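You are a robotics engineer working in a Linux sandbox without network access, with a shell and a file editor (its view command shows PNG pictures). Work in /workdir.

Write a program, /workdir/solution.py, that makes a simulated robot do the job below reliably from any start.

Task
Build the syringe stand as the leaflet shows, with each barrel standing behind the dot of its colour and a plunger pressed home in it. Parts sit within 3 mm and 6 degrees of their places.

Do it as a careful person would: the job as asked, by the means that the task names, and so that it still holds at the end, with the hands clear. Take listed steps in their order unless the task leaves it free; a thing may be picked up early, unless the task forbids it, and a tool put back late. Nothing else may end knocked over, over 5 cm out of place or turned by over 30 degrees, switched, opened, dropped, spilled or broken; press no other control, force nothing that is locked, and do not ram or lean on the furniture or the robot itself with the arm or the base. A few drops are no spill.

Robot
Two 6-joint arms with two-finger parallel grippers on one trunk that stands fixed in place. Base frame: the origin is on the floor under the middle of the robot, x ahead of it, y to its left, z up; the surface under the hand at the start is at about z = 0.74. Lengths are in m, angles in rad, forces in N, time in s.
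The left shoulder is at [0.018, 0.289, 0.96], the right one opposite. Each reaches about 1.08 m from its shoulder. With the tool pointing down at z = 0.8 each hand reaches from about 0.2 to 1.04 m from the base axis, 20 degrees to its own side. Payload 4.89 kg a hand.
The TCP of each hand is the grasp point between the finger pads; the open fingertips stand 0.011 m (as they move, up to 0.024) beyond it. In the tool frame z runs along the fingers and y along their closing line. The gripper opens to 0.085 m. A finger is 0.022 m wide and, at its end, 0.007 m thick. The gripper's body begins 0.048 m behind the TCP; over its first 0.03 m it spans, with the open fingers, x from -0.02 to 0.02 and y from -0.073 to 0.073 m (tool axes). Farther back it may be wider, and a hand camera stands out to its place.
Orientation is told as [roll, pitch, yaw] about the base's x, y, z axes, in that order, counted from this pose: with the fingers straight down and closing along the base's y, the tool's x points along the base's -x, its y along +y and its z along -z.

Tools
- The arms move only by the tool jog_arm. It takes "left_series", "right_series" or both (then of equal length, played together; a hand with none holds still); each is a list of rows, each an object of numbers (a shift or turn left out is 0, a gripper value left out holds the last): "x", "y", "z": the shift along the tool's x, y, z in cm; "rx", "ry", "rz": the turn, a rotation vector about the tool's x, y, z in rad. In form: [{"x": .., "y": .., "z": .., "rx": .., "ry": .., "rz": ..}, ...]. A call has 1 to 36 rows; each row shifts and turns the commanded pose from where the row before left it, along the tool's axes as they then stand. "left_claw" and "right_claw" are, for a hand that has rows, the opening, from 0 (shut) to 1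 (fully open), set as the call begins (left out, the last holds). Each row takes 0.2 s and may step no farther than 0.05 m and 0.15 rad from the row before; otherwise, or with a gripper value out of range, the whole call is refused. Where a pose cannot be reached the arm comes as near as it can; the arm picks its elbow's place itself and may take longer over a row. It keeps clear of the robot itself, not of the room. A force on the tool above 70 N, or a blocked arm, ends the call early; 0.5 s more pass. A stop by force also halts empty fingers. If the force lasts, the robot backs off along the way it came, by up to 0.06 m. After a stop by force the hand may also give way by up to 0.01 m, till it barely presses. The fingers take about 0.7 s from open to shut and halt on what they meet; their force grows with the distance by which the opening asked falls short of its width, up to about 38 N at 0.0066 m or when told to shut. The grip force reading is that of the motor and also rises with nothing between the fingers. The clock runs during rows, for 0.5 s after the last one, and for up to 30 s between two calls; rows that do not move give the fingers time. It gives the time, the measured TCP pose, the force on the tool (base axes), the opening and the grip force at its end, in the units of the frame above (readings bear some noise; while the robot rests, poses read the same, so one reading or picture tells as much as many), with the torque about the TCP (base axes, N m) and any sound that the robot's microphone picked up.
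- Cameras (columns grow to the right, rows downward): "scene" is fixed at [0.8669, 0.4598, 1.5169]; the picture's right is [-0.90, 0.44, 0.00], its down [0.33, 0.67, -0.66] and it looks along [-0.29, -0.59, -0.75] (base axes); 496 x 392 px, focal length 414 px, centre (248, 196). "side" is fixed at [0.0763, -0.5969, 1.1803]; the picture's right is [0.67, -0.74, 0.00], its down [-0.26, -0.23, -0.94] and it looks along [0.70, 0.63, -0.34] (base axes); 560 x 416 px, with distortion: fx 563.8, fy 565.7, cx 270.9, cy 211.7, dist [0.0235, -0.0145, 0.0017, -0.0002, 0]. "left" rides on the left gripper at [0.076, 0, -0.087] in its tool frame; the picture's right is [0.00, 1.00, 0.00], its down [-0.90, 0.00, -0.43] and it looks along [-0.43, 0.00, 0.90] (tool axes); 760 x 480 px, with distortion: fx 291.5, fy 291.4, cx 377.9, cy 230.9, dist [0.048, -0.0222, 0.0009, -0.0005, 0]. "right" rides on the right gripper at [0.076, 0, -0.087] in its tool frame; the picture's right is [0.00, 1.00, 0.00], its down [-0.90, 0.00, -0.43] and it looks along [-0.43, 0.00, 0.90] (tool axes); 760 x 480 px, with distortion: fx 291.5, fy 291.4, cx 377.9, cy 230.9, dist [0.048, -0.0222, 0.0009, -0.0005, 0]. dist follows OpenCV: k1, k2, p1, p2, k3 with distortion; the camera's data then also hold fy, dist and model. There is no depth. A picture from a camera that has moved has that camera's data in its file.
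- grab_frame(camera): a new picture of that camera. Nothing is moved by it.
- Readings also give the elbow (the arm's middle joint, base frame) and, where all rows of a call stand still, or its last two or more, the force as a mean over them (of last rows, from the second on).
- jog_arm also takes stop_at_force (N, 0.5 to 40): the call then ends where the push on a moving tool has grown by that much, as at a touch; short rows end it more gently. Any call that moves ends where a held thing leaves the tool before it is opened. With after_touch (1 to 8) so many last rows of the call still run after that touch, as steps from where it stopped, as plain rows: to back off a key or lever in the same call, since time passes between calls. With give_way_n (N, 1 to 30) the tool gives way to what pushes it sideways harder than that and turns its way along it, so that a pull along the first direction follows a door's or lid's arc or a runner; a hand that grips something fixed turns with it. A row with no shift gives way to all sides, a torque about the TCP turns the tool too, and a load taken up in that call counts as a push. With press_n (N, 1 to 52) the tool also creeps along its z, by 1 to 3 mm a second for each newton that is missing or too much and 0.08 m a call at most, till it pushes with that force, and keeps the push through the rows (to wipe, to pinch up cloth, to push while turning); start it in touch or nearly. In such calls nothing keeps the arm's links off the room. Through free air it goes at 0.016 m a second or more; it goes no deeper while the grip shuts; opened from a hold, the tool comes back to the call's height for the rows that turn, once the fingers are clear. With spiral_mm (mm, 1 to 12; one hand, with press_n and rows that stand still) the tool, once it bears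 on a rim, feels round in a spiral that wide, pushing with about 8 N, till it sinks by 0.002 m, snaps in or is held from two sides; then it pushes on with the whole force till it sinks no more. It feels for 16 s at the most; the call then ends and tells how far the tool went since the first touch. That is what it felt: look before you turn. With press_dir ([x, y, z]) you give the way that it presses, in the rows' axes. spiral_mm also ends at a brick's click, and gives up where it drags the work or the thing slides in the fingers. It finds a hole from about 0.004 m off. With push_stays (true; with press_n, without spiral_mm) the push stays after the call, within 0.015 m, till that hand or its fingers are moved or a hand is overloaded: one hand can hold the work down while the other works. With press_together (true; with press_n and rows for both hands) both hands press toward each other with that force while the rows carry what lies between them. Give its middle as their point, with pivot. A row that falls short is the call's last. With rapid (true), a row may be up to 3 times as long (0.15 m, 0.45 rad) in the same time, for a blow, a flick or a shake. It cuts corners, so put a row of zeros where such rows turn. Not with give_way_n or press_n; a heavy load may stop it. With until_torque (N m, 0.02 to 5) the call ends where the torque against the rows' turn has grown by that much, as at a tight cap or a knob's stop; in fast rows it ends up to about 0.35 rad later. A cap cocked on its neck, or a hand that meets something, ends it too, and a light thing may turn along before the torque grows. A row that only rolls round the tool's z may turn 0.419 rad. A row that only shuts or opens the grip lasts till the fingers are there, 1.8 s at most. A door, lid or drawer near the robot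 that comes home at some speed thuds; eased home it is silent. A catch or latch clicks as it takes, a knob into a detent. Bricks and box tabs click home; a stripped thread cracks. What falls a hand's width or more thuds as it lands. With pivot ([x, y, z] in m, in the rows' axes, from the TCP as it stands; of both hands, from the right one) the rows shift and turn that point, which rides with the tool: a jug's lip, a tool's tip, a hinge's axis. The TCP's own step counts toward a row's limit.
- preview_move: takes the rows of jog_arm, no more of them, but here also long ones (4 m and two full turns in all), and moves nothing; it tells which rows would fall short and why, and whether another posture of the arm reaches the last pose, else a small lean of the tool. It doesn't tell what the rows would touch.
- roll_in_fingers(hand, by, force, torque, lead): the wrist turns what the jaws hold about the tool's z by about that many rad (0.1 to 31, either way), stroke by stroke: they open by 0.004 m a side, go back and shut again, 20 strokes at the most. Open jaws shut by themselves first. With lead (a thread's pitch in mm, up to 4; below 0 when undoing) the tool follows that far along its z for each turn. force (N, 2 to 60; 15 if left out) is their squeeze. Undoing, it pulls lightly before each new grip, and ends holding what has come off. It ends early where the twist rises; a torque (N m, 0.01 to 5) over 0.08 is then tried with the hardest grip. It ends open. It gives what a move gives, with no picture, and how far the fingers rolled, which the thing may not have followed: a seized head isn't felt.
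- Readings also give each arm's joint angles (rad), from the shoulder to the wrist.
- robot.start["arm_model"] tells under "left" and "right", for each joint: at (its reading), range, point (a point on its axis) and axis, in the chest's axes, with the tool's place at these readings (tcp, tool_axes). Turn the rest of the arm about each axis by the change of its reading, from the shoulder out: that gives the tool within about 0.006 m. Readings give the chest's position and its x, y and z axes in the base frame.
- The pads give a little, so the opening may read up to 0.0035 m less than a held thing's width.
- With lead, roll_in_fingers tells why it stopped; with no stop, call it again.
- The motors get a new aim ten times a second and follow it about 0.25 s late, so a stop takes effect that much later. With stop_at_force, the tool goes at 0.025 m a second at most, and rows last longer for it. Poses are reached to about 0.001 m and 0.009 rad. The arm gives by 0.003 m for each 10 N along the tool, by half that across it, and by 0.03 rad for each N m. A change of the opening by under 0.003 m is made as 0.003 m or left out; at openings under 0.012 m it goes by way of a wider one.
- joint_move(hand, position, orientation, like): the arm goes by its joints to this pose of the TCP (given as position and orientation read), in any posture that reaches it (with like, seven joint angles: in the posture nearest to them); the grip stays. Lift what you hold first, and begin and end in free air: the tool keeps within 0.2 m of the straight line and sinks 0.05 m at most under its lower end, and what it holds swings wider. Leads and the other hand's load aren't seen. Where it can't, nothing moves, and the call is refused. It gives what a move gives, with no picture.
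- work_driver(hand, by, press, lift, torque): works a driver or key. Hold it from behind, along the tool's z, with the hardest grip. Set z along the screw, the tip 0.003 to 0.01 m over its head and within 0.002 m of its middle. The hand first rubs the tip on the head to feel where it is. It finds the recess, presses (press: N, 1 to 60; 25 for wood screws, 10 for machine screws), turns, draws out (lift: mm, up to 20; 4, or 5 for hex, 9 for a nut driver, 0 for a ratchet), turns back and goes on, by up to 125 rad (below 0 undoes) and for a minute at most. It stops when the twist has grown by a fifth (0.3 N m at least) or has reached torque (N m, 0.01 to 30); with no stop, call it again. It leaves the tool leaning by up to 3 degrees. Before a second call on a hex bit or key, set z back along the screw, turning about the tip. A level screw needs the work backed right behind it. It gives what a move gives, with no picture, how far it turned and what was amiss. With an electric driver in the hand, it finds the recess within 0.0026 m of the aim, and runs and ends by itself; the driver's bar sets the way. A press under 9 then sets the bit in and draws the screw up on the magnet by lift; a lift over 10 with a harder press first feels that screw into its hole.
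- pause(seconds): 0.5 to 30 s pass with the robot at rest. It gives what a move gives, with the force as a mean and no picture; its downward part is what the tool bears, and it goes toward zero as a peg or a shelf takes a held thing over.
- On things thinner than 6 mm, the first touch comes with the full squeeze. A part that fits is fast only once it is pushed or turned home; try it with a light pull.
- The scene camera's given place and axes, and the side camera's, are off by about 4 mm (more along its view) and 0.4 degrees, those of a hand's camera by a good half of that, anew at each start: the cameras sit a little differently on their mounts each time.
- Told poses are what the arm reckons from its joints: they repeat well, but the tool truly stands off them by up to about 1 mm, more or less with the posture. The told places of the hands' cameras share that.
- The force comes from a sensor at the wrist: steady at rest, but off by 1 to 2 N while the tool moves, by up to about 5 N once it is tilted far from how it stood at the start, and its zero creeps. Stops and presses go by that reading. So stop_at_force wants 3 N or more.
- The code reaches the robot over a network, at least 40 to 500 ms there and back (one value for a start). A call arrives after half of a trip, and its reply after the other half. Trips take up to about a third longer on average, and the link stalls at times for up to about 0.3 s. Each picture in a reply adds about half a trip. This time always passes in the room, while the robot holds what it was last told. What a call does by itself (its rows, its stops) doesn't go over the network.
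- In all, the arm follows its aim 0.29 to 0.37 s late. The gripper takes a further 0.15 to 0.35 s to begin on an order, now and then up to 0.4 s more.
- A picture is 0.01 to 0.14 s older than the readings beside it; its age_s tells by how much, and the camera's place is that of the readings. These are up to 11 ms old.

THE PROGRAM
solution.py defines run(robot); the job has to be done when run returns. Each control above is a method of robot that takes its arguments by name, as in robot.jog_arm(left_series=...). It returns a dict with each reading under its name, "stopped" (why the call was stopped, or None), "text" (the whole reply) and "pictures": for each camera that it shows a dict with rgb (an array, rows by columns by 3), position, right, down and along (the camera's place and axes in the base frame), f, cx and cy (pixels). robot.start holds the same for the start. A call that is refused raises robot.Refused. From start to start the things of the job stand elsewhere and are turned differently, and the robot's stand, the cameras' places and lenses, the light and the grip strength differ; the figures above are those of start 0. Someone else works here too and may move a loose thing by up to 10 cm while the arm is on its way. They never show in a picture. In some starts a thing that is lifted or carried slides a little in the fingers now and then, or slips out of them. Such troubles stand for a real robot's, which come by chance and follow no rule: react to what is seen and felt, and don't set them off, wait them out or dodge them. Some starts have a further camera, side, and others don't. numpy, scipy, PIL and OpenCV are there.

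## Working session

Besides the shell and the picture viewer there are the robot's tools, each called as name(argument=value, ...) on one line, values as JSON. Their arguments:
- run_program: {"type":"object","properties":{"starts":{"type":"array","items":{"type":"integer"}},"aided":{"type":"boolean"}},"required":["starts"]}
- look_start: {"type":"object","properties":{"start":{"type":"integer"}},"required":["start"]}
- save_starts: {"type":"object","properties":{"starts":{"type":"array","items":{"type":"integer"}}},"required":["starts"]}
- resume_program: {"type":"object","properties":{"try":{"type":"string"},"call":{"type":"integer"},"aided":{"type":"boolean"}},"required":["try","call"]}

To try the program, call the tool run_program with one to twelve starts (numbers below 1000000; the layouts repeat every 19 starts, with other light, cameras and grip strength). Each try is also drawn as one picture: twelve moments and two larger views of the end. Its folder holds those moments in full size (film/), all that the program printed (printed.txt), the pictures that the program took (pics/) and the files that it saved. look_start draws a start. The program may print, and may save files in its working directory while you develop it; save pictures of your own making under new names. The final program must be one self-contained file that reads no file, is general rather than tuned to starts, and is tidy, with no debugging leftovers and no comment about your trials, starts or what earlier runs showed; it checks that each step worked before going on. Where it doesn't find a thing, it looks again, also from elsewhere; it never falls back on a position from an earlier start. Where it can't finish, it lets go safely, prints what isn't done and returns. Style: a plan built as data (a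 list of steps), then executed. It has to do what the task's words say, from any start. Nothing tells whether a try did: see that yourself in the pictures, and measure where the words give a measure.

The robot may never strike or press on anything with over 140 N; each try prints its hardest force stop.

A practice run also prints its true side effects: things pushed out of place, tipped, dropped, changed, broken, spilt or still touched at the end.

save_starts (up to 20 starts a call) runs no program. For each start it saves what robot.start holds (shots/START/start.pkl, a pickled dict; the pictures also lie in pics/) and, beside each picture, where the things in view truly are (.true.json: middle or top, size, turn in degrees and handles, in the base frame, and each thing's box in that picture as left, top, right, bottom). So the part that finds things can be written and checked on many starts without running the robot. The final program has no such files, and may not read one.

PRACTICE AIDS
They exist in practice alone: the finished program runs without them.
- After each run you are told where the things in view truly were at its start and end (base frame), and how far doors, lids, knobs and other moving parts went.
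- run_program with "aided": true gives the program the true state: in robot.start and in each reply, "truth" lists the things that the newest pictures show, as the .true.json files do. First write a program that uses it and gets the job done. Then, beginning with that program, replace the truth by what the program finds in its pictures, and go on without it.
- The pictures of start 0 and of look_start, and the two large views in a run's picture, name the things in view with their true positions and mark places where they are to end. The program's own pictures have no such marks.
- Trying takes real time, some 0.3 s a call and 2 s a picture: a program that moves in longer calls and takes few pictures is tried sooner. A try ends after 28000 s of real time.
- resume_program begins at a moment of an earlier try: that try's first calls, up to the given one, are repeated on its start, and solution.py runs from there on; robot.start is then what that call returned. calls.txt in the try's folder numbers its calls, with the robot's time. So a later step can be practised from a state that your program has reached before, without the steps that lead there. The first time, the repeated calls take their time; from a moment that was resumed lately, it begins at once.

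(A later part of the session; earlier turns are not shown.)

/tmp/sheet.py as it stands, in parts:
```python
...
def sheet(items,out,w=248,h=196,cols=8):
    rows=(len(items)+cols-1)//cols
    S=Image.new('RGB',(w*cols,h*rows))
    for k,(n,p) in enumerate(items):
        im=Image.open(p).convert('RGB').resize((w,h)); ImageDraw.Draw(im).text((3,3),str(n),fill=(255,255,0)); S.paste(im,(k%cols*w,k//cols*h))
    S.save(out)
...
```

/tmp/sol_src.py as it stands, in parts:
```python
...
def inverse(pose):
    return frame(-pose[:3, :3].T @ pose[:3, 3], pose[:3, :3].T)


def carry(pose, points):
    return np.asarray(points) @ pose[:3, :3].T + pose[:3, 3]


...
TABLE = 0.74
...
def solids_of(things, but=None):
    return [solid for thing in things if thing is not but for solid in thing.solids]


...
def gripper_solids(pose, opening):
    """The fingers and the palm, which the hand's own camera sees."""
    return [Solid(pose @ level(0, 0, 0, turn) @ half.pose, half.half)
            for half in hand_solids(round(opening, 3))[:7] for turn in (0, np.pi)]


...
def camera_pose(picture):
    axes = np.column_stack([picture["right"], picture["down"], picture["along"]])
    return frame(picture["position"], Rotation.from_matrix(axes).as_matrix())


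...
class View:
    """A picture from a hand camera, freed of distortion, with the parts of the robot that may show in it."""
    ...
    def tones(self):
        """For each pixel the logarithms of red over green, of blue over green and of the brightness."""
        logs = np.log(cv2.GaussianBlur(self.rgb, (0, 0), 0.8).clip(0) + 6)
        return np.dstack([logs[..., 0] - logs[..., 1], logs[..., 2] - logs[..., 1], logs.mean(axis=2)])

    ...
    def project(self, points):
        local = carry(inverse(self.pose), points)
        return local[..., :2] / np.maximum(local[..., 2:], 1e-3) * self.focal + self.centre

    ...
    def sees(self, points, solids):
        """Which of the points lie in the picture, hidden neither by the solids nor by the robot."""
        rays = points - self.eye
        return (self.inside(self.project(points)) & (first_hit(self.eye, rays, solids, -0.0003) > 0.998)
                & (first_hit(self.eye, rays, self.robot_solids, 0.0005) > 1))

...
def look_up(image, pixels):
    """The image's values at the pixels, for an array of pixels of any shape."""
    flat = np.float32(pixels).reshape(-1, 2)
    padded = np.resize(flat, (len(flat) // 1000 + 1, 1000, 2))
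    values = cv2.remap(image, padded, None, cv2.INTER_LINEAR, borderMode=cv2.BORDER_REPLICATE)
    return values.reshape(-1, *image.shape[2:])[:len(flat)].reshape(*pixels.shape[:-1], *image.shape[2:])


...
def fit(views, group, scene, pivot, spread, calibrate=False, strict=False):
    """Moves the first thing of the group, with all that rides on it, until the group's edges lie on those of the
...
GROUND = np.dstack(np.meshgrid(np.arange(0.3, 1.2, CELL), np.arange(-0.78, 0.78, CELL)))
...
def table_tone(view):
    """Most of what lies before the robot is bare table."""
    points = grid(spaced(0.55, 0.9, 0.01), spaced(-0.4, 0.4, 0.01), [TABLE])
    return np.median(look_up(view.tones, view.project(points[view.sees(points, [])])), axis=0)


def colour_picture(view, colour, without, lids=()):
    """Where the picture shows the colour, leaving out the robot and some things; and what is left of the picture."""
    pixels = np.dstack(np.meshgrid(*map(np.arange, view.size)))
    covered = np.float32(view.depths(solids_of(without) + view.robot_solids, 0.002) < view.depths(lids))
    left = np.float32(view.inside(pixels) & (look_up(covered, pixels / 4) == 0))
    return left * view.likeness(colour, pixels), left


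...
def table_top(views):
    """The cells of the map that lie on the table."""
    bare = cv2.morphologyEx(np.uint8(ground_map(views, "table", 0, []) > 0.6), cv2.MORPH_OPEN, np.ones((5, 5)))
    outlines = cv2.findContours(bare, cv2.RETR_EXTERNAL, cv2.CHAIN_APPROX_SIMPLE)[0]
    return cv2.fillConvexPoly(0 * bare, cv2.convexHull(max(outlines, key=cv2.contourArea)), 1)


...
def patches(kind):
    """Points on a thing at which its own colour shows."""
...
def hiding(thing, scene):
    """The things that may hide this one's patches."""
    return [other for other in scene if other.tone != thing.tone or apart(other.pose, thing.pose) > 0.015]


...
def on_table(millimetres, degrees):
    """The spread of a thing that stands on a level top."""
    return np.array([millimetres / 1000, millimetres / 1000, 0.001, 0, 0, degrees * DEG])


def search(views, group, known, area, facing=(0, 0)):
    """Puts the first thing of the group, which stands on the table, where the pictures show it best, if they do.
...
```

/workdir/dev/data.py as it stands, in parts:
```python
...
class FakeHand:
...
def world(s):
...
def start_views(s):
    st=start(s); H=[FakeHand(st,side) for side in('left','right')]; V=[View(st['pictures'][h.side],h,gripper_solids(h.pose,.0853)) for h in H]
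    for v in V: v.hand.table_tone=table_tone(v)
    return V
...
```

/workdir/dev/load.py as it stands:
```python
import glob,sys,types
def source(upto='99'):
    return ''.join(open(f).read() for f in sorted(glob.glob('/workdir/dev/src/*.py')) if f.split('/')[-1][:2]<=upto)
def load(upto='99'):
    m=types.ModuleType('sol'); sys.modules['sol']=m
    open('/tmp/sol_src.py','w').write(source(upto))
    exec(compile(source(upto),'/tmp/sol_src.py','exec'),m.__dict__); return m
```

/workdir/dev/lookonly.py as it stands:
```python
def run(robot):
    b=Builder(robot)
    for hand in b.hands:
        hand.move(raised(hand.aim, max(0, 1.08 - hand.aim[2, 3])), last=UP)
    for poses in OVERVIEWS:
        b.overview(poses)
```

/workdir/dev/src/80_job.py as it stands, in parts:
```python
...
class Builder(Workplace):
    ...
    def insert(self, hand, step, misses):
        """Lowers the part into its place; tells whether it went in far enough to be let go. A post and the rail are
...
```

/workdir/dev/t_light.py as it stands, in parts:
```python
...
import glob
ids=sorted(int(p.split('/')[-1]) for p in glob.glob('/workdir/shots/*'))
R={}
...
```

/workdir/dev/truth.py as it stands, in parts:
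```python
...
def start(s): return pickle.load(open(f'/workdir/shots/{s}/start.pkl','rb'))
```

run_program(starts=[606,1092,1058,1035,1069,1095,1001,1088,1045,1064,1022,1083], aided=true)

```text
start 606: the program ran to its end; ended at 32 s after 18 calls; force stops 0; side effects: none; picture: runs/036_start606/film.png
truly, at the start (base frame, m): syringe stand base middle [0.745, -0.131, 0.758], turned 68.0 degrees; stand post middle [0.694, 0.101, 0.797], turned -50.0 degrees; stand post middle [0.666, -0.351, 0.797], turned -104.0 degrees; stand rail middle [0.559, -0.123, 0.757], turned -101.0 degrees; syringe barrel middle [0.713, -0.388, 0.805], turned -14.0 degrees; syringe barrel middle [0.758, 0.187, 0.805], turned -50.0 degrees; syringe barrel middle [0.773, -0.352, 0.805], turned -104.0 degrees; syringe barrel middle [0.751, 0.116, 0.805], turned 40.0 degrees; syringe plunger middle [0.761, -0.4, 0.794], turned -104.0 degrees; syringe plunger middle [0.79, 0.148, 0.794], turned -50.0 degrees; syringe plunger middle [0.725, -0.34, 0.794], turned -104.0 degrees; syringe plunger middle [0.719, 0.155, 0.794], turned -50.0 degrees; drying block middle [0.717, -0.364, 0.758], turned -104.0 degrees; drying block middle [0.734, 0.134, 0.758], turned -50.0 degrees; rail rest middle [0.559, -0.123, 0.746], turned -101.0 degrees
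truly, at the end (base frame, m): syringe stand base middle [0.745, -0.131, 0.758], turned 68.0 degrees; stand post middle [0.694, 0.101, 0.797], turned -50.0 degrees; stand post middle [0.666, -0.351, 0.797], turned -104.0 degrees; stand rail middle [0.559, -0.123, 0.757], turned -101.0 degrees; syringe barrel middle [0.713, -0.388, 0.805], turned -14.0 degrees; syringe barrel middle [0.758, 0.187, 0.805], turned -50.0 degrees; syringe barrel middle [0.773, -0.352, 0.805], turned -104.0 degrees; syringe barrel middle [0.751, 0.116, 0.805], turned 40.0 degrees; syringe plunger middle [0.761, -0.4, 0.794], turned -104.0 degrees; syringe plunger middle [0.79, 0.148, 0.794], turned -50.0 degrees; syringe plunger middle [0.725, -0.34, 0.794], turned -104.0 degrees; syringe plunger middle [0.719, 0.155, 0.794], turned -50.0 degrees; drying block middle [0.717, -0.364, 0.758], turned -104.0 degrees; drying block middle [0.734, 0.134, 0.758], turned -50.0 degrees

start 1092: the program ran to its end; ended at 34 s after 18 calls; force stops 0; side effects: none; picture: runs/036_start1092/film.png
truly, at the start (base frame, m): syringe stand base middle [0.89, -0.096, 0.758], turned 88.0 degrees; stand post middle [0.739, 0.142, 0.797], turned -78.0 degrees; stand post middle [0.731, -0.364, 0.797], turned -56.0 degrees; stand rail middle [0.742, -0.054, 0.757], turned -69.0 degrees; syringe barrel middle [0.79, -0.355, 0.805], turned 34.0 degrees; syringe barrel middle [0.835, 0.187, 0.805], turned -78.0 degrees; syringe barrel middle [0.804, -0.286, 0.805], turned -56.0 degrees; syringe barrel middle [0.796, 0.128, 0.805], turned 12.0 degrees; syringe plunger middle [0.831, -0.327, 0.794], turned -56.0 degrees; syringe plunger middle [0.845, 0.138, 0.794], turned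 -78.0 degrees; syringe plunger middle [0.762, -0.314, 0.794], turned -56.0 degrees; syringe plunger middle [0.786, 0.177, 0.794], turned -78.0 degrees; drying block middle [0.774, -0.336, 0.758], turned -56.0 degrees; drying block middle [0.789, 0.152, 0.758], turned -78.0 degrees
truly, at the end (base frame, m): syringe stand base middle [0.89, -0.096, 0.758], turned 88.0 degrees; stand post middle [0.739, 0.142, 0.797], turned -78.0 degrees; stand post middle [0.731, -0.364, 0.797], turned -56.0 degrees; stand rail middle [0.742, -0.054, 0.757], turned -69.0 degrees; syringe barrel middle [0.79, -0.355, 0.805], turned 34.0 degrees; syringe barrel middle [0.835, 0.187, 0.805], turned -78.0 degrees; syringe barrel middle [0.804, -0.286, 0.805], turned -56.0 degrees; syringe barrel middle [0.796, 0.128, 0.805], turned 12.0 degrees; syringe plunger middle [0.831, -0.327, 0.794], turned -56.0 degrees; syringe plunger middle [0.845, 0.138, 0.794], turned -78.0 degrees; syringe plunger middle [0.762, -0.314, 0.794], turned -56.0 degrees; syringe plunger middle [0.786, 0.177, 0.794], turned -78.0 degrees; drying block middle [0.774, -0.336, 0.758], turned -56.0 degrees; drying block middle [0.789, 0.152, 0.758], turned -78.0 degrees

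start 1058: the program ran to its end; ended at 34 s after 18 calls; force stops 0; side effects: none; picture: runs/036_start1058/film.png
truly, at the start (base frame, m): syringe stand base middle [0.906, 0.068, 0.758], turned -64.0 degrees; stand post middle [0.805, 0.33, 0.797], turned -119.0 degrees; stand post middle [0.818, -0.157, 0.797], turned -91.0 degrees; stand rail middle [0.716, 0.047, 0.757], turned -98.0 degrees; syringe barrel middle [0.871, -0.183, 0.805], turned -1.0 degrees; syringe barrel middle [0.908, 0.301, 0.805], turned -119.0 degrees; syringe barrel middle [0.922, -0.133, 0.805], turned -91.0 degrees; syringe barrel middle [0.84, 0.282, 0.805], turned -29.0 degrees; syringe plunger middle [0.921, -0.183, 0.794], turned -91.0 degrees; syringe plunger middle [0.884, 0.257, 0.794], turned -119.0 degrees; syringe plunger middle [0.872, -0.133, 0.794], turned -91.0 degrees; syringe plunger middle [0.865, 0.325, 0.794], turned -119.0 degrees; drying block middle [0.851, 0.304, 0.758], turned -119.0 degrees; rail rest middle [0.716, 0.047, 0.746], turned -98.0 degrees; drying block middle [0.87, -0.158, 0.758], turned -91.0 degrees
truly, at the end (base frame, m): syringe stand base middle [0.906, 0.068, 0.758], turned -64.0 degrees; stand post middle [0.805, 0.33, 0.797], turned -119.0 degrees; stand post middle [0.818, -0.157, 0.797], turned -91.0 degrees; stand rail middle [0.716, 0.047, 0.757], turned -98.0 degrees; syringe barrel middle [0.871, -0.183, 0.805], turned -1.0 degrees; syringe barrel middle [0.908, 0.301, 0.805], turned -119.0 degrees; syringe barrel middle [0.922, -0.133, 0.805], turned -91.0 degrees; syringe barrel middle [0.84, 0.282, 0.805], turned -29.0 degrees; syringe plunger middle [0.921, -0.183, 0.794], turned -91.0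 degrees; syringe plunger middle [0.884, 0.257, 0.794], turned -119.0 degrees; syringe plunger middle [0.872, -0.133, 0.794], turned -91.0 degrees; syringe plunger middle [0.865, 0.325, 0.794], turned -119.0 degrees; drying block middle [0.851, 0.304, 0.758], turned -119.0 degrees

start 1035: the program ran to its end; ended at 35 s after 18 calls; force stops 0; side effects: none; picture: runs/036_start1035/film.png
truly, at the start (base frame, m): syringe stand base middle [0.89, -0.096, 0.758], turned 88.0 degrees; stand post middle [0.739, 0.142, 0.797], turned -78.0 degrees; stand post middle [0.731, -0.364, 0.797], turned -56.0 degrees; stand rail middle [0.742, -0.054, 0.757], turned -69.0 degrees; syringe barrel middle [0.79, -0.355, 0.805], turned 34.0 degrees; syringe barrel middle [0.835, 0.187, 0.805], turned -78.0 degrees; syringe barrel middle [0.804, -0.286, 0.805], turned -56.0 degrees; syringe barrel middle [0.796, 0.128, 0.805], turned 12.0 degrees; syringe plunger middle [0.831, -0.327, 0.794], turned -56.0 degrees; syringe plunger middle [0.845, 0.138, 0.794], turned -78.0 degrees; syringe plunger middle [0.762, -0.314, 0.794], turned -56.0 degrees; syringe plunger middle [0.786, 0.177, 0.794], turned -78.0 degrees; drying block middle [0.774, -0.336, 0.758], turned -56.0 degrees; drying block middle [0.789, 0.152, 0.758], turned -78.0 degrees; rail rest middle [0.742, -0.054, 0.746], turned -69.0 degrees
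truly, at the end (base frame, m): syringe stand base middle [0.89, -0.096, 0.758], turned 88.0 degrees; stand post middle [0.739, 0.142, 0.797], turned -78.0 degrees; stand post middle [0.731, -0.364, 0.797], turned -56.0 degrees; stand rail middle [0.742, -0.054, 0.757], turned -69.0 degrees; syringe barrel middle [0.79, -0.355, 0.805], turned 34.0 degrees; syringe barrel middle [0.835, 0.187, 0.805], turned -78.0 degrees; syringe barrel middle [0.804, -0.286, 0.805], turned -56.0 degrees; syringe barrel middle [0.796, 0.128, 0.805], turned 12.0 degrees; syringe plunger middle [0.831, -0.327, 0.794], turned -56.0 degrees; syringe plunger middle [0.845, 0.138, 0.794], turned -78.0 degrees; syringe plunger middle [0.762, -0.314, 0.794], turned -56.0 degrees; syringe plunger middle [0.786, 0.177, 0.794], turned -78.0 degrees; drying block middle [0.774, -0.336, 0.758], turned -56.0 degrees; drying block middle [0.789, 0.152, 0.758], turned -78.0 degrees

start 1069: the program ran to its end; ended at 34 s after 18 calls; force stops 0; side effects: none; picture: runs/036_start1069/film.png
truly, at the start (base frame, m): syringe stand base middle [0.705, 0.078, 0.758], turned -86.0 degrees; stand post middle [0.624, 0.308, 0.797], turned -78.0 degrees; stand post middle [0.694, -0.155, 0.797], turned -103.0 degrees; stand rail middle [0.593, 0.05, 0.757], turned -96.0 degrees; syringe barrel middle [0.741, -0.191, 0.805], turned -13.0 degrees; syringe barrel middle [0.72, 0.355, 0.805], turned -78.0 degrees; syringe barrel middle [0.801, -0.154, 0.805], turned -103.0 degrees; syringe barrel middle [0.682, 0.296, 0.805], turned 12.0 degrees; syringe plunger middle [0.79, -0.202, 0.794], turned -103.0 degrees; syringe plunger middle [0.731, 0.306, 0.794], turned -78.0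 degrees; syringe plunger middle [0.753, -0.142, 0.794], turned -103.0 degrees; syringe plunger middle [0.671, 0.344, 0.794], turned -78.0 degrees; drying block middle [0.674, 0.32, 0.758], turned -78.0 degrees; drying block middle [0.745, -0.166, 0.758], turned -103.0 degrees; rail rest middle [0.593, 0.05, 0.746], turned -96.0 degrees; syringe leaflet middle [0.907, 0.204, 0.873], turned -85.0 degrees
truly, at the end (base frame, m): syringe stand base middle [0.705, 0.078, 0.758], turned -86.0 degrees; stand post middle [0.624, 0.308, 0.797], turned -78.0 degrees; stand post middle [0.694, -0.155, 0.797], turned -103.0 degrees; stand rail middle [0.593, 0.05, 0.757], turned -96.0 degrees; syringe barrel middle [0.741, -0.191, 0.805], turned -13.0 degrees; syringe barrel middle [0.72, 0.355, 0.805], turned -78.0 degrees; syringe barrel middle [0.801, -0.154, 0.805], turned -103.0 degrees; syringe barrel middle [0.682, 0.296, 0.805], turned 12.0 degrees; syringe plunger middle [0.79, -0.202, 0.794], turned -103.0 degrees; syringe plunger middle [0.731, 0.306, 0.794], turned -78.0 degrees; syringe plunger middle [0.753, -0.142, 0.794], turned -103.0 degrees; syringe plunger middle [0.671, 0.344, 0.794], turned -78.0 degrees; syringe leaflet middle [0.907, 0.204, 0.873], turned -85.0 degrees; drying block middle [0.674, 0.32, 0.758], turned -78.0 degrees; drying block middle [0.745, -0.166, 0.758], turned -103.0 degrees

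start 1095: the program ran to its end; ended at 30 s after 18 calls; force stops 0; side effects: none; picture: runs/036_start1095/film.png
truly, at the start (base frame, m): syringe stand base middle [0.921, 0.019, 0.758], turned -84.0 degrees; stand post middle [0.822, 0.278, 0.797], turned -97.0 degrees; stand post middle [0.819, -0.25, 0.797], turned -92.0 degrees; stand rail middle [0.767, -0.037, 0.757], turned -62.0 degrees; syringe barrel middle [0.872, -0.276, 0.805], turned -2.0 degrees; syringe barrel middle [0.928, 0.29, 0.805], turned -97.0 degrees; syringe barrel middle [0.923, -0.228, 0.805], turned -92.0 degrees; syringe barrel middle [0.872, 0.246, 0.805], turned -7.0 degrees; syringe plunger middle [0.922, -0.278, 0.794], turned -92.0 degrees; syringe plunger middle [0.922, 0.24, 0.794], turned -97.0 degrees; syringe plunger middle [0.873, -0.226, 0.794], turned -92.0 degrees; syringe plunger middle [0.879, 0.296, 0.794], turned -97.0 degrees; drying block middle [0.874, 0.271, 0.758], turned -97.0 degrees; rail rest middle [0.767, -0.037, 0.746], turned -62.0 degrees
truly, at the end (base frame, m): syringe stand base middle [0.921, 0.019, 0.758], turned -84.0 degrees; stand post middle [0.822, 0.278, 0.797], turned -97.0 degrees; stand post middle [0.819, -0.25, 0.797], turned -92.0 degrees; stand rail middle [0.767, -0.037, 0.757], turned -62.0 degrees; syringe barrel middle [0.872, -0.276, 0.805], turned -2.0 degrees; syringe barrel middle [0.928, 0.29, 0.805], turned -97.0 degrees; syringe barrel middle [0.923, -0.228, 0.805], turned -92.0 degrees; syringe barrel middle [0.872, 0.246, 0.805], turned -7.0 degrees; syringe plunger middle [0.922, -0.278, 0.794], turned -92.0 degrees; syringe plunger middle [0.922, 0.24, 0.794], turned -97.0 degrees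; syringe plunger middle [0.873, -0.226, 0.794], turned -92.0 degrees; syringe plunger middle [0.879, 0.296, 0.794], turned -97.0 degrees; drying block middle [0.874, 0.271, 0.758], turned -97.0 degrees; drying block middle [0.871, -0.251, 0.758], turned -92.0 degrees

start 1001: the program ran to its end; ended at 33 s after 18 calls; force stops 0; side effects: none; picture: runs/036_start1001/film.png
truly, at the start (base frame, m): syringe stand base middle [0.906, 0.068, 0.758], turned -64.0 degrees; stand post middle [0.805, 0.33, 0.797], turned -119.0 degrees; stand post middle [0.818, -0.157, 0.797], turned -91.0 degrees; stand rail middle [0.716, 0.047, 0.757], turned -98.0 degrees; syringe barrel middle [0.871, -0.183, 0.805], turned -1.0 degrees; syringe barrel middle [0.908, 0.301, 0.805], turned -119.0 degrees; syringe barrel middle [0.922, -0.133, 0.805], turned -91.0 degrees; syringe barrel middle [0.84, 0.282, 0.805], turned -29.0 degrees; syringe plunger middle [0.921, -0.183, 0.794], turned -91.0 degrees; syringe plunger middle [0.884, 0.257, 0.794], turned -119.0 degrees; syringe plunger middle [0.872, -0.133, 0.794], turned -91.0 degrees; syringe plunger middle [0.865, 0.325, 0.794], turned -119.0 degrees; drying block middle [0.851, 0.304, 0.758], turned -119.0 degrees; rail rest middle [0.716, 0.047, 0.746], turned -98.0 degrees; drying block middle [0.87, -0.158, 0.758], turned -91.0 degrees
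truly, at the end (base frame, m): syringe stand base middle [0.906, 0.068, 0.758], turned -64.0 degrees; stand post middle [0.805, 0.33, 0.797], turned -119.0 degrees; stand post middle [0.818, -0.157, 0.797], turned -91.0 degrees; stand rail middle [0.716, 0.047, 0.757], turned -98.0 degrees; syringe barrel middle [0.871, -0.183, 0.805], turned -1.0 degrees; syringe barrel middle [0.908, 0.301, 0.805], turned -119.0 degrees; syringe barrel middle [0.922, -0.133, 0.805], turned -91.0 degrees; syringe barrel middle [0.84, 0.282, 0.805], turned -29.0 degrees; syringe plunger middle [0.921, -0.183, 0.794], turned -91.0 degrees; syringe plunger middle [0.884, 0.257, 0.794], turned -119.0 degrees; syringe plunger middle [0.872, -0.133, 0.794], turned -91.0 degrees; syringe plunger middle [0.865, 0.325, 0.794], turned -119.0 degrees; drying block middle [0.851, 0.304, 0.758], turned -119.0 degrees

start 1088: the program ran to its end; ended at 33 s after 18 calls; force stops 0; side effects: none; picture: runs/036_start1088/film.png
truly, at the start (base frame, m): syringe stand base middle [0.705, 0.078, 0.758], turned -86.0 degrees; stand post middle [0.624, 0.308, 0.797], turned -78.0 degrees; stand post middle [0.694, -0.155, 0.797], turned -103.0 degrees; stand rail middle [0.593, 0.05, 0.757], turned -96.0 degrees; syringe barrel middle [0.741, -0.191, 0.805], turned -13.0 degrees; syringe barrel middle [0.72, 0.355, 0.805], turned -78.0 degrees; syringe barrel middle [0.801, -0.154, 0.805], turned -103.0 degrees; syringe barrel middle [0.682, 0.296, 0.805], turned 12.0 degrees; syringe plunger middle [0.79, -0.202, 0.794], turned -103.0 degrees; syringe plunger middle [0.731, 0.306, 0.794], turned -78.0 degrees; syringe plunger middle [0.753, -0.142, 0.794], turned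 -103.0 degrees; syringe plunger middle [0.671, 0.344, 0.794], turned -78.0 degrees; drying block middle [0.745, -0.166, 0.758], turned -103.0 degrees; drying block middle [0.674, 0.32, 0.758], turned -78.0 degrees; rail rest middle [0.593, 0.05, 0.746], turned -96.0 degrees; syringe leaflet middle [0.907, 0.204, 0.873], turned -85.0 degrees
truly, at the end (base frame, m): syringe stand base middle [0.705, 0.078, 0.758], turned -86.0 degrees; stand post middle [0.624, 0.308, 0.797], turned -78.0 degrees; stand post middle [0.694, -0.155, 0.797], turned -103.0 degrees; stand rail middle [0.593, 0.05, 0.757], turned -96.0 degrees; syringe barrel middle [0.741, -0.191, 0.805], turned -13.0 degrees; syringe barrel middle [0.72, 0.355, 0.805], turned -78.0 degrees; syringe barrel middle [0.801, -0.154, 0.805], turned -103.0 degrees; syringe barrel middle [0.682, 0.296, 0.805], turned 12.0 degrees; syringe plunger middle [0.79, -0.202, 0.794], turned -103.0 degrees; syringe plunger middle [0.731, 0.306, 0.794], turned -78.0 degrees; syringe plunger middle [0.753, -0.142, 0.794], turned -103.0 degrees; syringe plunger middle [0.671, 0.344, 0.794], turned -78.0 degrees; syringe leaflet middle [0.907, 0.204, 0.873], turned -85.0 degrees; drying block middle [0.674, 0.32, 0.758], turned -78.0 degrees; drying block middle [0.745, -0.166, 0.758], turned -103.0 degrees

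start 1045: the program ran to its end; ended at 40 s after 18 calls; force stops 0; side effects: none; picture: runs/036_start1045/film.png
truly, at the start (base frame, m): syringe stand base middle [0.749, -0.083, 0.758], turned -78.0 degrees; stand post middle [0.626, 0.181, 0.797], turned -63.0 degrees; stand post middle [0.697, -0.341, 0.797], turned -66.0 degrees; stand rail middle [0.583, -0.148, 0.757], turned -85.0 degrees; syringe barrel middle [0.756, -0.341, 0.805], turned 24.0 degrees; syringe barrel middle [0.707, 0.251, 0.805], turned -63.0 degrees; syringe barrel middle [0.781, -0.275, 0.805], turned -66.0 degrees; syringe barrel middle [0.685, 0.184, 0.805], turned 27.0 degrees; syringe plunger middle [0.802, -0.32, 0.794], turned -66.0 degrees; syringe plunger middle [0.73, 0.207, 0.794], turned -63.0 degrees; syringe plunger middle [0.736, -0.296, 0.794], turned -66.0 degrees; syringe plunger middle [0.663, 0.228, 0.794], turned -63.0 degrees; drying block middle [0.744, -0.319, 0.758], turned -66.0 degrees; drying block middle [0.672, 0.205, 0.758], turned -63.0 degrees; rail rest middle [0.583, -0.148, 0.746], turned -85.0 degrees
truly, at the end (base frame, m): syringe stand base middle [0.749, -0.083, 0.758], turned -78.0 degrees; stand post middle [0.626, 0.181, 0.797], turned -63.0 degrees; stand post middle [0.697, -0.341, 0.797], turned -66.0 degrees; stand rail middle [0.583, -0.148, 0.757], turned -85.0 degrees; syringe barrel middle [0.756, -0.341, 0.805], turned 24.0 degrees; syringe barrel middle [0.707, 0.251, 0.805], turned -63.0 degrees; syringe barrel middle [0.781, -0.275, 0.805], turned -66.0 degrees; syringe barrel middle [0.685, 0.184, 0.805], turned 27.0 degrees; syringe plunger middle [0.802, -0.32, 0.794], turned -66.0 degrees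; syringe plunger middle [0.73, 0.207, 0.794], turned -63.0 degrees; syringe plunger middle [0.736, -0.296, 0.794], turned -66.0 degrees; syringe plunger middle [0.663, 0.228, 0.794], turned -63.0 degrees; drying block middle [0.744, -0.319, 0.758], turned -66.0 degrees; drying block middle [0.672, 0.205, 0.758], turned -63.0 degrees

start 1064: the program ran to its end; ended at 34 s after 18 calls; force stops 0; side effects: none; picture: runs/036_start1064/film.png
truly, at the start (base frame, m): syringe stand base middle [0.749, -0.083, 0.758], turned -78.0 degrees; stand post middle [0.626, 0.181, 0.797], turned -63.0 degrees; stand post middle [0.697, -0.341, 0.797], turned -66.0 degrees; stand rail middle [0.583, -0.148, 0.757], turned -85.0 degrees; syringe barrel middle [0.756, -0.341, 0.805], turned 24.0 degrees; syringe barrel middle [0.707, 0.251, 0.805], turned -63.0 degrees; syringe barrel middle [0.781, -0.275, 0.805], turned -66.0 degrees; syringe barrel middle [0.686, 0.184, 0.805], turned 27.0 degrees; syringe plunger middle [0.802, -0.321, 0.794], turned -66.0 degrees; syringe plunger middle [0.73, 0.206, 0.794], turned -63.0 degrees; syringe plunger middle [0.736, -0.296, 0.794], turned -66.0 degrees; syringe plunger middle [0.663, 0.228, 0.794], turned -63.0 degrees; drying block middle [0.672, 0.205, 0.758], turned -63.0 degrees; drying block middle [0.744, -0.319, 0.758], turned -66.0 degrees; rail rest middle [0.583, -0.148, 0.746], turned -85.0 degrees
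truly, at the end (base frame, m): syringe stand base middle [0.749, -0.083, 0.758], turned -78.0 degrees; stand post middle [0.626, 0.181, 0.797], turned -63.0 degrees; stand post middle [0.697, -0.341, 0.797], turned -66.0 degrees; stand rail middle [0.583, -0.148, 0.757], turned -85.0 degrees; syringe barrel middle [0.756, -0.341, 0.805], turned 24.0 degrees; syringe barrel middle [0.707, 0.251, 0.805], turned -63.0 degrees; syringe barrel middle [0.781, -0.275, 0.805], turned -66.0 degrees; syringe barrel middle [0.686, 0.184, 0.805], turned 27.0 degrees; syringe plunger middle [0.802, -0.321, 0.794], turned -66.0 degrees; syringe plunger middle [0.73, 0.206, 0.794], turned -63.0 degrees; syringe plunger middle [0.736, -0.296, 0.794], turned -66.0 degrees; syringe plunger middle [0.663, 0.228, 0.794], turned -63.0 degrees; drying block middle [0.744, -0.319, 0.758], turned -66.0 degrees; drying block middle [0.672, 0.205, 0.758], turned -63.0 degrees

start 1022: the program ran to its end; ended at 35 s after 18 calls; force stops 0; side effects: none; picture: runs/036_start1022/film.png
truly, at the start (base frame, m): syringe stand base middle [0.678, 0.041, 0.758], turned -88.0 degrees; stand post middle [0.56, 0.278, 0.797], turned -66.0 degrees; stand post middle [0.576, -0.182, 0.797], turned -82.0 degrees; stand rail middle [0.509, 0.059, 0.757], turned -77.0 degrees; syringe barrel middle [0.632, -0.2, 0.805], turned 8.0 degrees; syringe barrel middle [0.645, 0.343, 0.805], turned -66.0 degrees; syringe barrel middle [0.675, -0.143, 0.805], turned -82.0 degrees; syringe barrel middle [0.619, 0.277, 0.805], turned 24.0 degrees; syringe plunger middle [0.682, -0.193, 0.794], turned -82.0 degrees; syringe plunger middle [0.665, 0.298, 0.794], turned -66.0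 degrees; syringe plunger middle [0.626, -0.15, 0.794], turned -82.0 degrees; syringe plunger middle [0.599, 0.323, 0.794], turned -66.0 degrees; drying block middle [0.627, -0.175, 0.758], turned -82.0 degrees; drying block middle [0.607, 0.299, 0.758], turned -66.0 degrees; rail rest middle [0.509, 0.059, 0.746], turned -77.0 degrees; kitchen roll middle [1.01, 0.57, 0.855], turned -90.0 degrees
truly, at the end (base frame, m): syringe stand base middle [0.678, 0.041, 0.758], turned -88.0 degrees; stand post middle [0.56, 0.278, 0.797], turned -66.0 degrees; stand post middle [0.576, -0.182, 0.797], turned -82.0 degrees; stand rail middle [0.509, 0.059, 0.757], turned -77.0 degrees; syringe barrel middle [0.632, -0.2, 0.805], turned 8.0 degrees; syringe barrel middle [0.645, 0.343, 0.805], turned -66.0 degrees; syringe barrel middle [0.675, -0.143, 0.805], turned -82.0 degrees; syringe barrel middle [0.619, 0.277, 0.805], turned 24.0 degrees; syringe plunger middle [0.682, -0.193, 0.794], turned -82.0 degrees; syringe plunger middle [0.665, 0.298, 0.794], turned -66.0 degrees; syringe plunger middle [0.626, -0.15, 0.794], turned -82.0 degrees; syringe plunger middle [0.599, 0.323, 0.794], turned -66.0 degrees; drying block middle [0.607, 0.299, 0.758], turned -66.0 degrees; drying block middle [0.627, -0.175, 0.758], turned -82.0 degrees

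start 1083: the program ran to its end; ended at 36 s after 18 calls; force stops 0; side effects: none; picture: runs/036_start1083/film.png
truly, at the start (base frame, m): syringe stand base middle [0.749, -0.083, 0.758], turned -78.0 degrees; stand post middle [0.626, 0.181, 0.797], turned -63.0 degrees; stand post middle [0.697, -0.341, 0.797], turned -66.0 degrees; stand rail middle [0.583, -0.148, 0.757], turned -85.0 degrees; syringe barrel middle [0.756, -0.341, 0.805], turned 24.0 degrees; syringe barrel middle [0.707, 0.251, 0.805], turned -63.0 degrees; syringe barrel middle [0.781, -0.275, 0.805], turned -66.0 degrees; syringe barrel middle [0.686, 0.184, 0.805], turned 27.0 degrees; syringe plunger middle [0.802, -0.321, 0.794], turned -66.0 degrees; syringe plunger middle [0.73, 0.206, 0.794], turned -63.0 degrees; syringe plunger middle [0.736, -0.296, 0.794], turned -66.0 degrees; syringe plunger middle [0.663, 0.228, 0.794], turned -63.0 degrees; drying block middle [0.672, 0.205, 0.758], turned -63.0 degrees; drying block middle [0.744, -0.319, 0.758], turned -66.0 degrees; rail rest middle [0.583, -0.148, 0.746], turned -85.0 degrees
truly, at the end (base frame, m): syringe stand base middle [0.749, -0.083, 0.758], turned -78.0 degrees; stand post middle [0.626, 0.181, 0.797], turned -63.0 degrees; stand post middle [0.697, -0.341, 0.797], turned -66.0 degrees; stand rail middle [0.583, -0.148, 0.757], turned -85.0 degrees; syringe barrel middle [0.756, -0.341, 0.805], turned 24.0 degrees; syringe barrel middle [0.707, 0.251, 0.805], turned -63.0 degrees; syringe barrel middle [0.781, -0.275, 0.805], turned -66.0 degrees; syringe barrel middle [0.686, 0.184, 0.805], turned 27.0 degrees; syringe plunger middle [0.802, -0.321, 0.794], turned -66.0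 degrees; syringe plunger middle [0.73, 0.206, 0.794], turned -63.0 degrees; syringe plunger middle [0.736, -0.296, 0.794], turned -66.0 degrees; syringe plunger middle [0.663, 0.228, 0.794], turned -63.0 degrees; drying block middle [0.744, -0.319, 0.758], turned -66.0 degrees; drying block middle [0.672, 0.205, 0.758], turned -63.0 degrees
```

```bash
cd /workdir; ls runs | sed 's/_start.*//' | uniq -c | tr '\n' ' '; ls runs/036_start606/pics runs/028_start21/pics | head -40 | tr '\n' ' '; cat > dev/bench.py <<'EOF'
from data import *
import json,glob,re
from PIL import Image
def pic(path):
    d=json.load(open(path+'.json')); d['rgb']=np.array(Image.open(path+'.png').convert('RGB')); return d
def names(run): return [os.path.basename(p)[:-4] for p in sorted(glob.glob(f'/workdir/runs/{run}/pics/*.png')) if re.search(r'\d+_(left|right)\.png',p) and '/000_' not in p]
def plain_views(run,n=4,first=0):
    s=int(run.split('start')[1]); st=start(s%19); H={k:FakeHand(st,k) for k in('left','right')}; V=[]
    N=names(run)
    for k,nm in enumerate(N[:first+n]):
        if 2<=k<first: continue
        h=H[nm.split('_')[1]]; p=pic(f'/workdir/runs/{run}/pics/{nm}'); h.pose=camera_pose(p)@inverse(h.mount)
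        v=View(p,h,gripper_solids(h.pose,.0853)); v.name=nm
        if not hasattr(h,'table_tone'): h.table_tone=table_tone(v)
        if k>=first: V.append(v)
    return V
def all_runs(least=17):
    out={}
    for p in sorted(glob.glob('/workdir/runs/*_start*')):
        r=os.path.basename(p)
        if int(r[:3])>=least and len(names(r))>=4:
            c=json.load(open(f'{p}/pics/{names(r)[0]}.json'))['position']
            if abs(c[0]-.3586)<.004 and abs(c[1]-.254)<.004: out[int(r.split('start')[1])]=r
    return list(out.values())
EOF
cat > dev/t_table.py <<'EOF'
from bench import *
R=all_runs(); print(len(R),R)
pts=np.dstack([GROUND,np.full(GROUND.shape[:2],TABLE)]); D={}
for r in R:
    V=plain_views(r); area=table_top(V)
    print(r,int(r.split('start')[1])%19,np.round(GROUND[area>0].min(0),2),np.round(GROUND[area>0].max(0),2))
    D[r]=dict(area=area,t=[look_up(v.tones,v.project(pts))-v.hand.table_tone for v in V],ok=[look_up(colour_picture(v,'table',[])[1],v.project(pts)) for v in V])
pickle.dump(D,open('/tmp/table.pkl','wb'))
EOF
cd dev; time python t_table.py | sort -k2 -n
```

```text
      1 002       1 003       1 004       1 005       1 006       1 007       1 008       1 009       1 010       4 011       1 012      10 014       3 015       3 016       3 017       4 018       6 019       5 020       6 021       6 022       6 023       6 024       4 025       2 026       3 027       6 028       6 029      12 036 runs/028_start21/pics: 000_left.json 000_left.png 000_right.json 000_right.png 000_scene.json 000_scene.png 000_side.json 000_side.png 005_left.json 005_left.png 007_right.json 007_right.png 010_left.json 010_left.png 012_right.json 012_right.png 015_left.json 015_left.png 017_left.json 017_left.png 020_left.json 020_left.png 023_left.json 023_left.png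 025_left.json 025_left.png 029_right.json 029_right.png 032_right.json 032_right.png 035_right.json 035_right.png 038_right.json 038_right.png 040_right.json 040_right.png 044_right.json 044_right.png 048_right.json 019_start0 0 [ 0.47 -0.69] [1.18 0.6 ]
036_start1045 0 [ 0.47 -0.7 ] [1.18 0.6 ]
036_start1064 0 [ 0.47 -0.7 ] [1.18 0.6 ]
036_start1083 0 [ 0.47 -0.71] [1.19 0.6 ]
42 ['019_start0', '025_start1', '024_start12', '024_start2', '019_start3', '024_start4', '025_start5', '019_start6', '025_start10', '021_start11', '027_start7', '021_start8', '024_start9', '021_start13', '021_start14', '023_start15', '022_start16', '027_start17', '027_start18', '028_start20', '028_start21', '028_start26', '028_start28', '028_start31', '028_start35', '029_start101', '029_start202', '029_start303', '029_start404', '029_start505', '036_start606', '036_start1001', '036_start1022', '036_start1035', '036_start1045', '036_start1058', '036_start1064', '036_start1069', '036_start1083', '036_start1088', '036_start1092', '036_start1095']
025_start1 1 [ 0.52 -0.6 ] [1.2 0.7]
028_start20 1 [ 0.52 -0.6 ] [1.2 0.7]
024_start2 2 [ 0.52 -0.61] [1.2 0.7]
028_start21 2 [ 0.52 -0.59] [1.2 0.7]
019_start3 3 [ 0.52 -0.57] [1.2  0.75]
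024_start4 4 [ 0.57 -0.66] [1.2  0.65]
025_start5 5 [ 0.47 -0.55] [1.18 0.75]
029_start404 5 [ 0.47 -0.55] [1.17 0.75]
036_start1069 5 [ 0.48 -0.55] [1.18 0.76]
036_start1088 5 [ 0.47 -0.56] [1.17 0.75]
019_start6 6 [ 0.43 -0.7 ] [1.13 0.6 ]
029_start101 6 [ 0.43 -0.69] [1.13 0.61]
027_start7 7 [ 0.48 -0.6 ] [1.18 0.7 ]
028_start26 7 [ 0.47 -0.61] [1.18 0.71]
021_start8 8 [ 0.43 -0.6 ] [1.13 0.7 ]
024_start9 9 [ 0.62 -0.76] [1.2  0.55]
028_start28 9 [ 0.62 -0.74] [1.2  0.55]
036_start1035 9 [ 0.62 -0.76] [1.2  0.55]
036_start1092 9 [ 0.61 -0.75] [1.18 0.55]
025_start10 10 [ 0.52 -0.71] [1.2  0.61]
021_start11 11 [ 0.57 -0.7 ] [1.2 0.6]
029_start505 11 [ 0.57 -0.73] [1.2 0.6]
024_start12 12 [ 0.61 -0.65] [1.2  0.66]
028_start31 12 [ 0.62 -0.66] [1.2  0.65]
029_start202 12 [ 0.62 -0.65] [1.2  0.65]
036_start1095 12 [ 0.62 -0.65] [1.2  0.65]
021_start13 13 [ 0.62 -0.6 ] [1.2 0.7]
036_start1001 13 [ 0.62 -0.61] [1.2 0.7]
036_start1058 13 [ 0.62 -0.61] [1.2 0.7]
021_start14 14 [ 0.52 -0.56] [1.2  0.75]
023_start15 15 [ 0.42 -0.6 ] [1.13 0.7 ]
036_start1022 15 [ 0.43 -0.61] [1.13 0.7 ]
022_start16 16 [ 0.48 -0.7 ] [1.19 0.61]
028_start35 16 [ 0.47 -0.72] [1.19 0.6 ]
027_start17 17 [ 0.47 -0.75] [1.18 0.55]
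036_start606 17 [ 0.47 -0.14] [1.05 0.56]
027_start18 18 [ 0.47 -0.7 ] [1.16 0.6 ]
029_start303 18 [ 0.47 -0.7 ] [1.18 0.6 ]
real	0m30.885s
user	0m31.575s
sys	0m1.536s
```

```bash
cd /workdir/dev; cat > /tmp/tt.py <<'EOF'
import sys; sys.path.insert(0,'/workdir/dev')
from bench import *
D=pickle.load(open('/tmp/table.pkl','rb'))
ims=[]
pick=['036_start606','036_start1092','036_start1058','036_start1001','036_start1069','021_start13','024_start9','036_start1088','036_start1045','025_start5','036_start1022','029_start505']
for r in pick:
    d=D[r]; ok=np.array(d['ok'])>.9; t=np.array(d['t']); 
    p=t[...,0]+t[...,1]
    lk=1/(1+np.exp(-(p+.2)/.03))*(t[...,1]>-.2)*(t[...,1]<.35)*(t[...,0]>-.2)*(t[...,0]<.6)
    g=(lk*ok).sum(0)/np.maximum(ok.sum(0),1)
    m=(p*ok).sum(0)/np.maximum(ok.sum(0),1)
    ims.append(np.dstack([g*255,g*255,d['area']*100]).astype(np.uint8)[::1,::1])
ims=[cv2.resize(i,None,fx=.85,fy=.85,interpolation=cv2.INTER_AREA) for i in ims]
sheet(ims,W=1560)
EOF
python /tmp/tt.py
```

```text
/tmp/tt.py:9: RuntimeWarning: overflow encountered in exp
  lk=1/(1+np.exp(-(p+.2)/.03))*(t[...,1]>-.2)*(t[...,1]<.35)*(t[...,0]>-.2)*(t[...,0]<.6)
```

View /workdir/view/a.png

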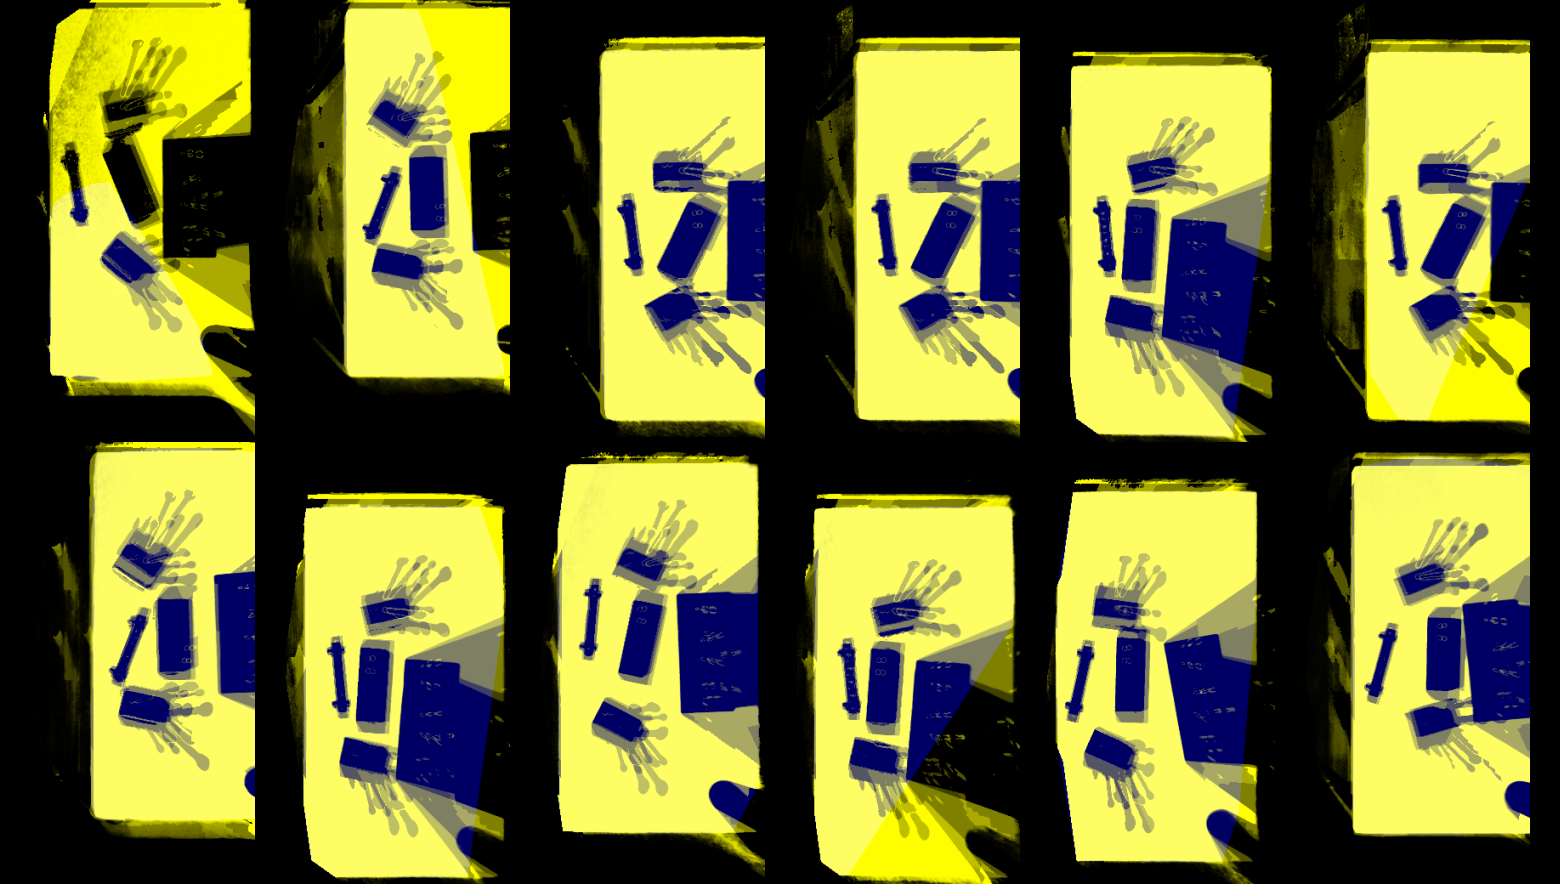

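```bash
cd /workdir/dev; cat > /tmp/tt.py <<'EOF'
import sys; sys.path.insert(0,'/workdir/dev')
from bench import *
D=pickle.load(open('/tmp/table.pkl','rb'))
EXT={}
for r,d in D.items():
    if '606' in r: continue
    a=GROUND[d['area']>0]; EXT.setdefault(int(r.split('start')[1])%19,[]).append((a[:,0].min(),a[:,1].max()))
EXT={k:(round(np.median([e[0] for e in v])*20-.4)/20+.025,round(np.median([e[1] for e in v])*20)/20) for k,v in EXT.items()}
print(EXT); pickle.dump(EXT,open('/tmp/ext.pkl','wb'))
on,off=[],[]
rng=np.random.default_rng(0)
for r,d in D.items():
    s=int(r.split('start')[1]); x0,y1=EXT[s%19]; th=world(s)
    X,Y=GROUND[...,0],GROUND[...,1]
    ins=(X>x0+.02)&(X<x0+.66)&(Y<y1-.02)&(Y>y1-1.28); out=(X<x0-.015)|(X>x0+.72)|(Y>y1+.015)|(Y<y1-1.315)
    for t,ok in zip(d['t'],d['ok']):
        t=cv2.GaussianBlur(t,(0,0),1.5)
        a=t[ins&(ok>.9)]; b=t[out&(ok>.9)&(X<x0+.55)]
        on.append(a[rng.integers(len(a),size=3000)]); off.append(b[rng.integers(len(b),size=3000)])
on,off=np.vstack(on),np.vstack(off)
def H(a,i,j,ri,rj): 
    h=np.histogram2d(a[:,j],a[:,i],bins=250,range=(rj,ri))[0][::-1]; return (np.log1p(h)/np.log1p(200)).clip(0,1)*255
ims=[]
for i,j,ri,rj in((0,1,(-.5,.5),(-.5,.5)),(2,0,(-1.5,1),(-.5,.5)),(2,1,(-1.5,1),(-.5,.5))):
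    im=np.dstack([H(off,i,j,ri,rj),H(on,i,j,ri,rj),0*H(on,i,j,ri,rj)]).astype(np.uint8); im=cv2.resize(im,None,fx=2,fy=2); im[::50,:,2]=200; im[:,::50,2]=200; ims.append(im)
sheet(ims,W=1500)
EOF
python /tmp/tt.py
```

```text
{0: (0.47500000000000003, 0.6), 1: (0.525, 0.7), 12: (0.625, 0.65), 2: (0.525, 0.7), 3: (0.525, 0.75), 4: (0.5750000000000001, 0.65), 5: (0.47500000000000003, 0.75), 6: (0.42500000000000004, 0.6), 10: (0.525, 0.6), 11: (0.5750000000000001, 0.6), 7: (0.47500000000000003, 0.7), 8: (0.42500000000000004, 0.7), 9: (0.625, 0.55), 13: (0.625, 0.7), 14: (0.525, 0.75), 15: (0.42500000000000004, 0.7), 16: (0.47500000000000003, 0.6), 17: (0.47500000000000003, 0.55), 18: (0.47500000000000003, 0.6)}
```

View /workdir/view/a.png

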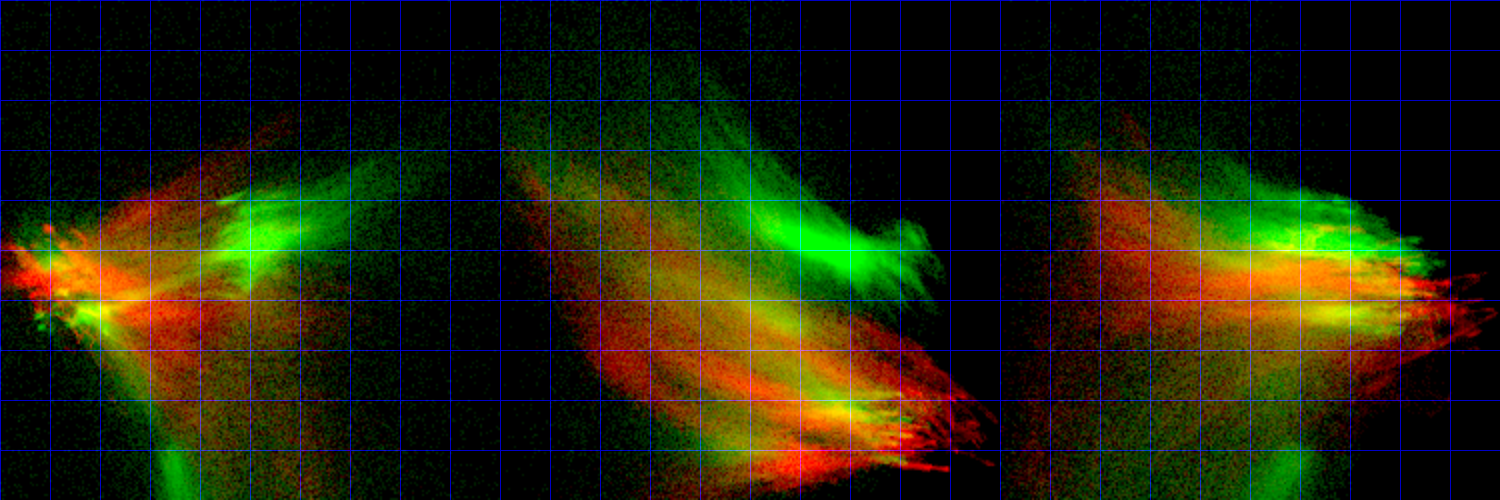

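```bash
cd /workdir/dev; cat > t_tones.py <<'EOF'
from bench import *
ids=sorted(int(p.split('/')[-1]) for p in glob.glob('/workdir/shots/*'))
S={}
def add(v,th,tag):
    for t in th:
        if t.kind=='rest': continue
        P=carry(t.pose,patches(t.kind)); ok=v.sees(P,solids_of(hiding(t,th)))
        if ok.sum()>=5: S.setdefault(t.tone,[]).append((tag,look_up(v.tones,v.project(P[ok]))-v.hand.table_tone))
def fitted(V,s):
    th=world(s)
    for t in th:
        if t.holder is None and t.kind in('base','block','rail'): fit(V,[t]+[u for u in th if u.holder is t],th,t.pose,on_table(4,1))
    return th
for s in ids:
    for v in start_views(s): add(v,fitted([v],s),('s',s,v.hand.side))
for r in all_runs():
    s=int(r.split('start')[1])
    for v in plain_views(r,8 if r.startswith('036') else 4): add(v,fitted([v],s),('o',s,v.name))
pickle.dump(S,open('/tmp/tones.pkl','wb'))
EOF
time python t_tones.py; cat > /tmp/tt.py <<'EOF'
import sys; sys.path.insert(0,'/workdir/dev')
from bench import *
S=pickle.load(open('/tmp/tones.pkl','rb'))
def H(a,i,j,ri,rj): 
    h=np.histogram2d(a[:,j],a[:,i],bins=120,range=(rj,ri))[0][::-1]; return (np.log1p(h)/np.log1p(30)).clip(0,1)*255
ims=[]
for i,j,ri,rj in((0,1,(-.6,.6),(-1.4,.2)),(2,1,(-2,1),(-1.4,.2))):
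  for k in('rail','post','base','block','plunger'):
    a=np.vstack([t for g,t in S[k] if g[0]=='s']); b=np.vstack([t for g,t in S[k] if g[0]=='o'])
    im=np.dstack([H(a,i,j,ri,rj),H(b,i,j,ri,rj),0*H(b,i,j,ri,rj)]).astype(np.uint8); im=cv2.resize(im,None,fx=3,fy=3,interpolation=0); im[::45,:,2]=200; im[:,::60,2]=200
    cv2.putText(im,k,(5,350),0,.6,(255,255,255)); ims.append(im)
sheet(ims,W=1800)
EOF
python /tmp/tt.py
```

```text
real	3m0.892s
user	5m37.863s
sys	0m4.729s
```

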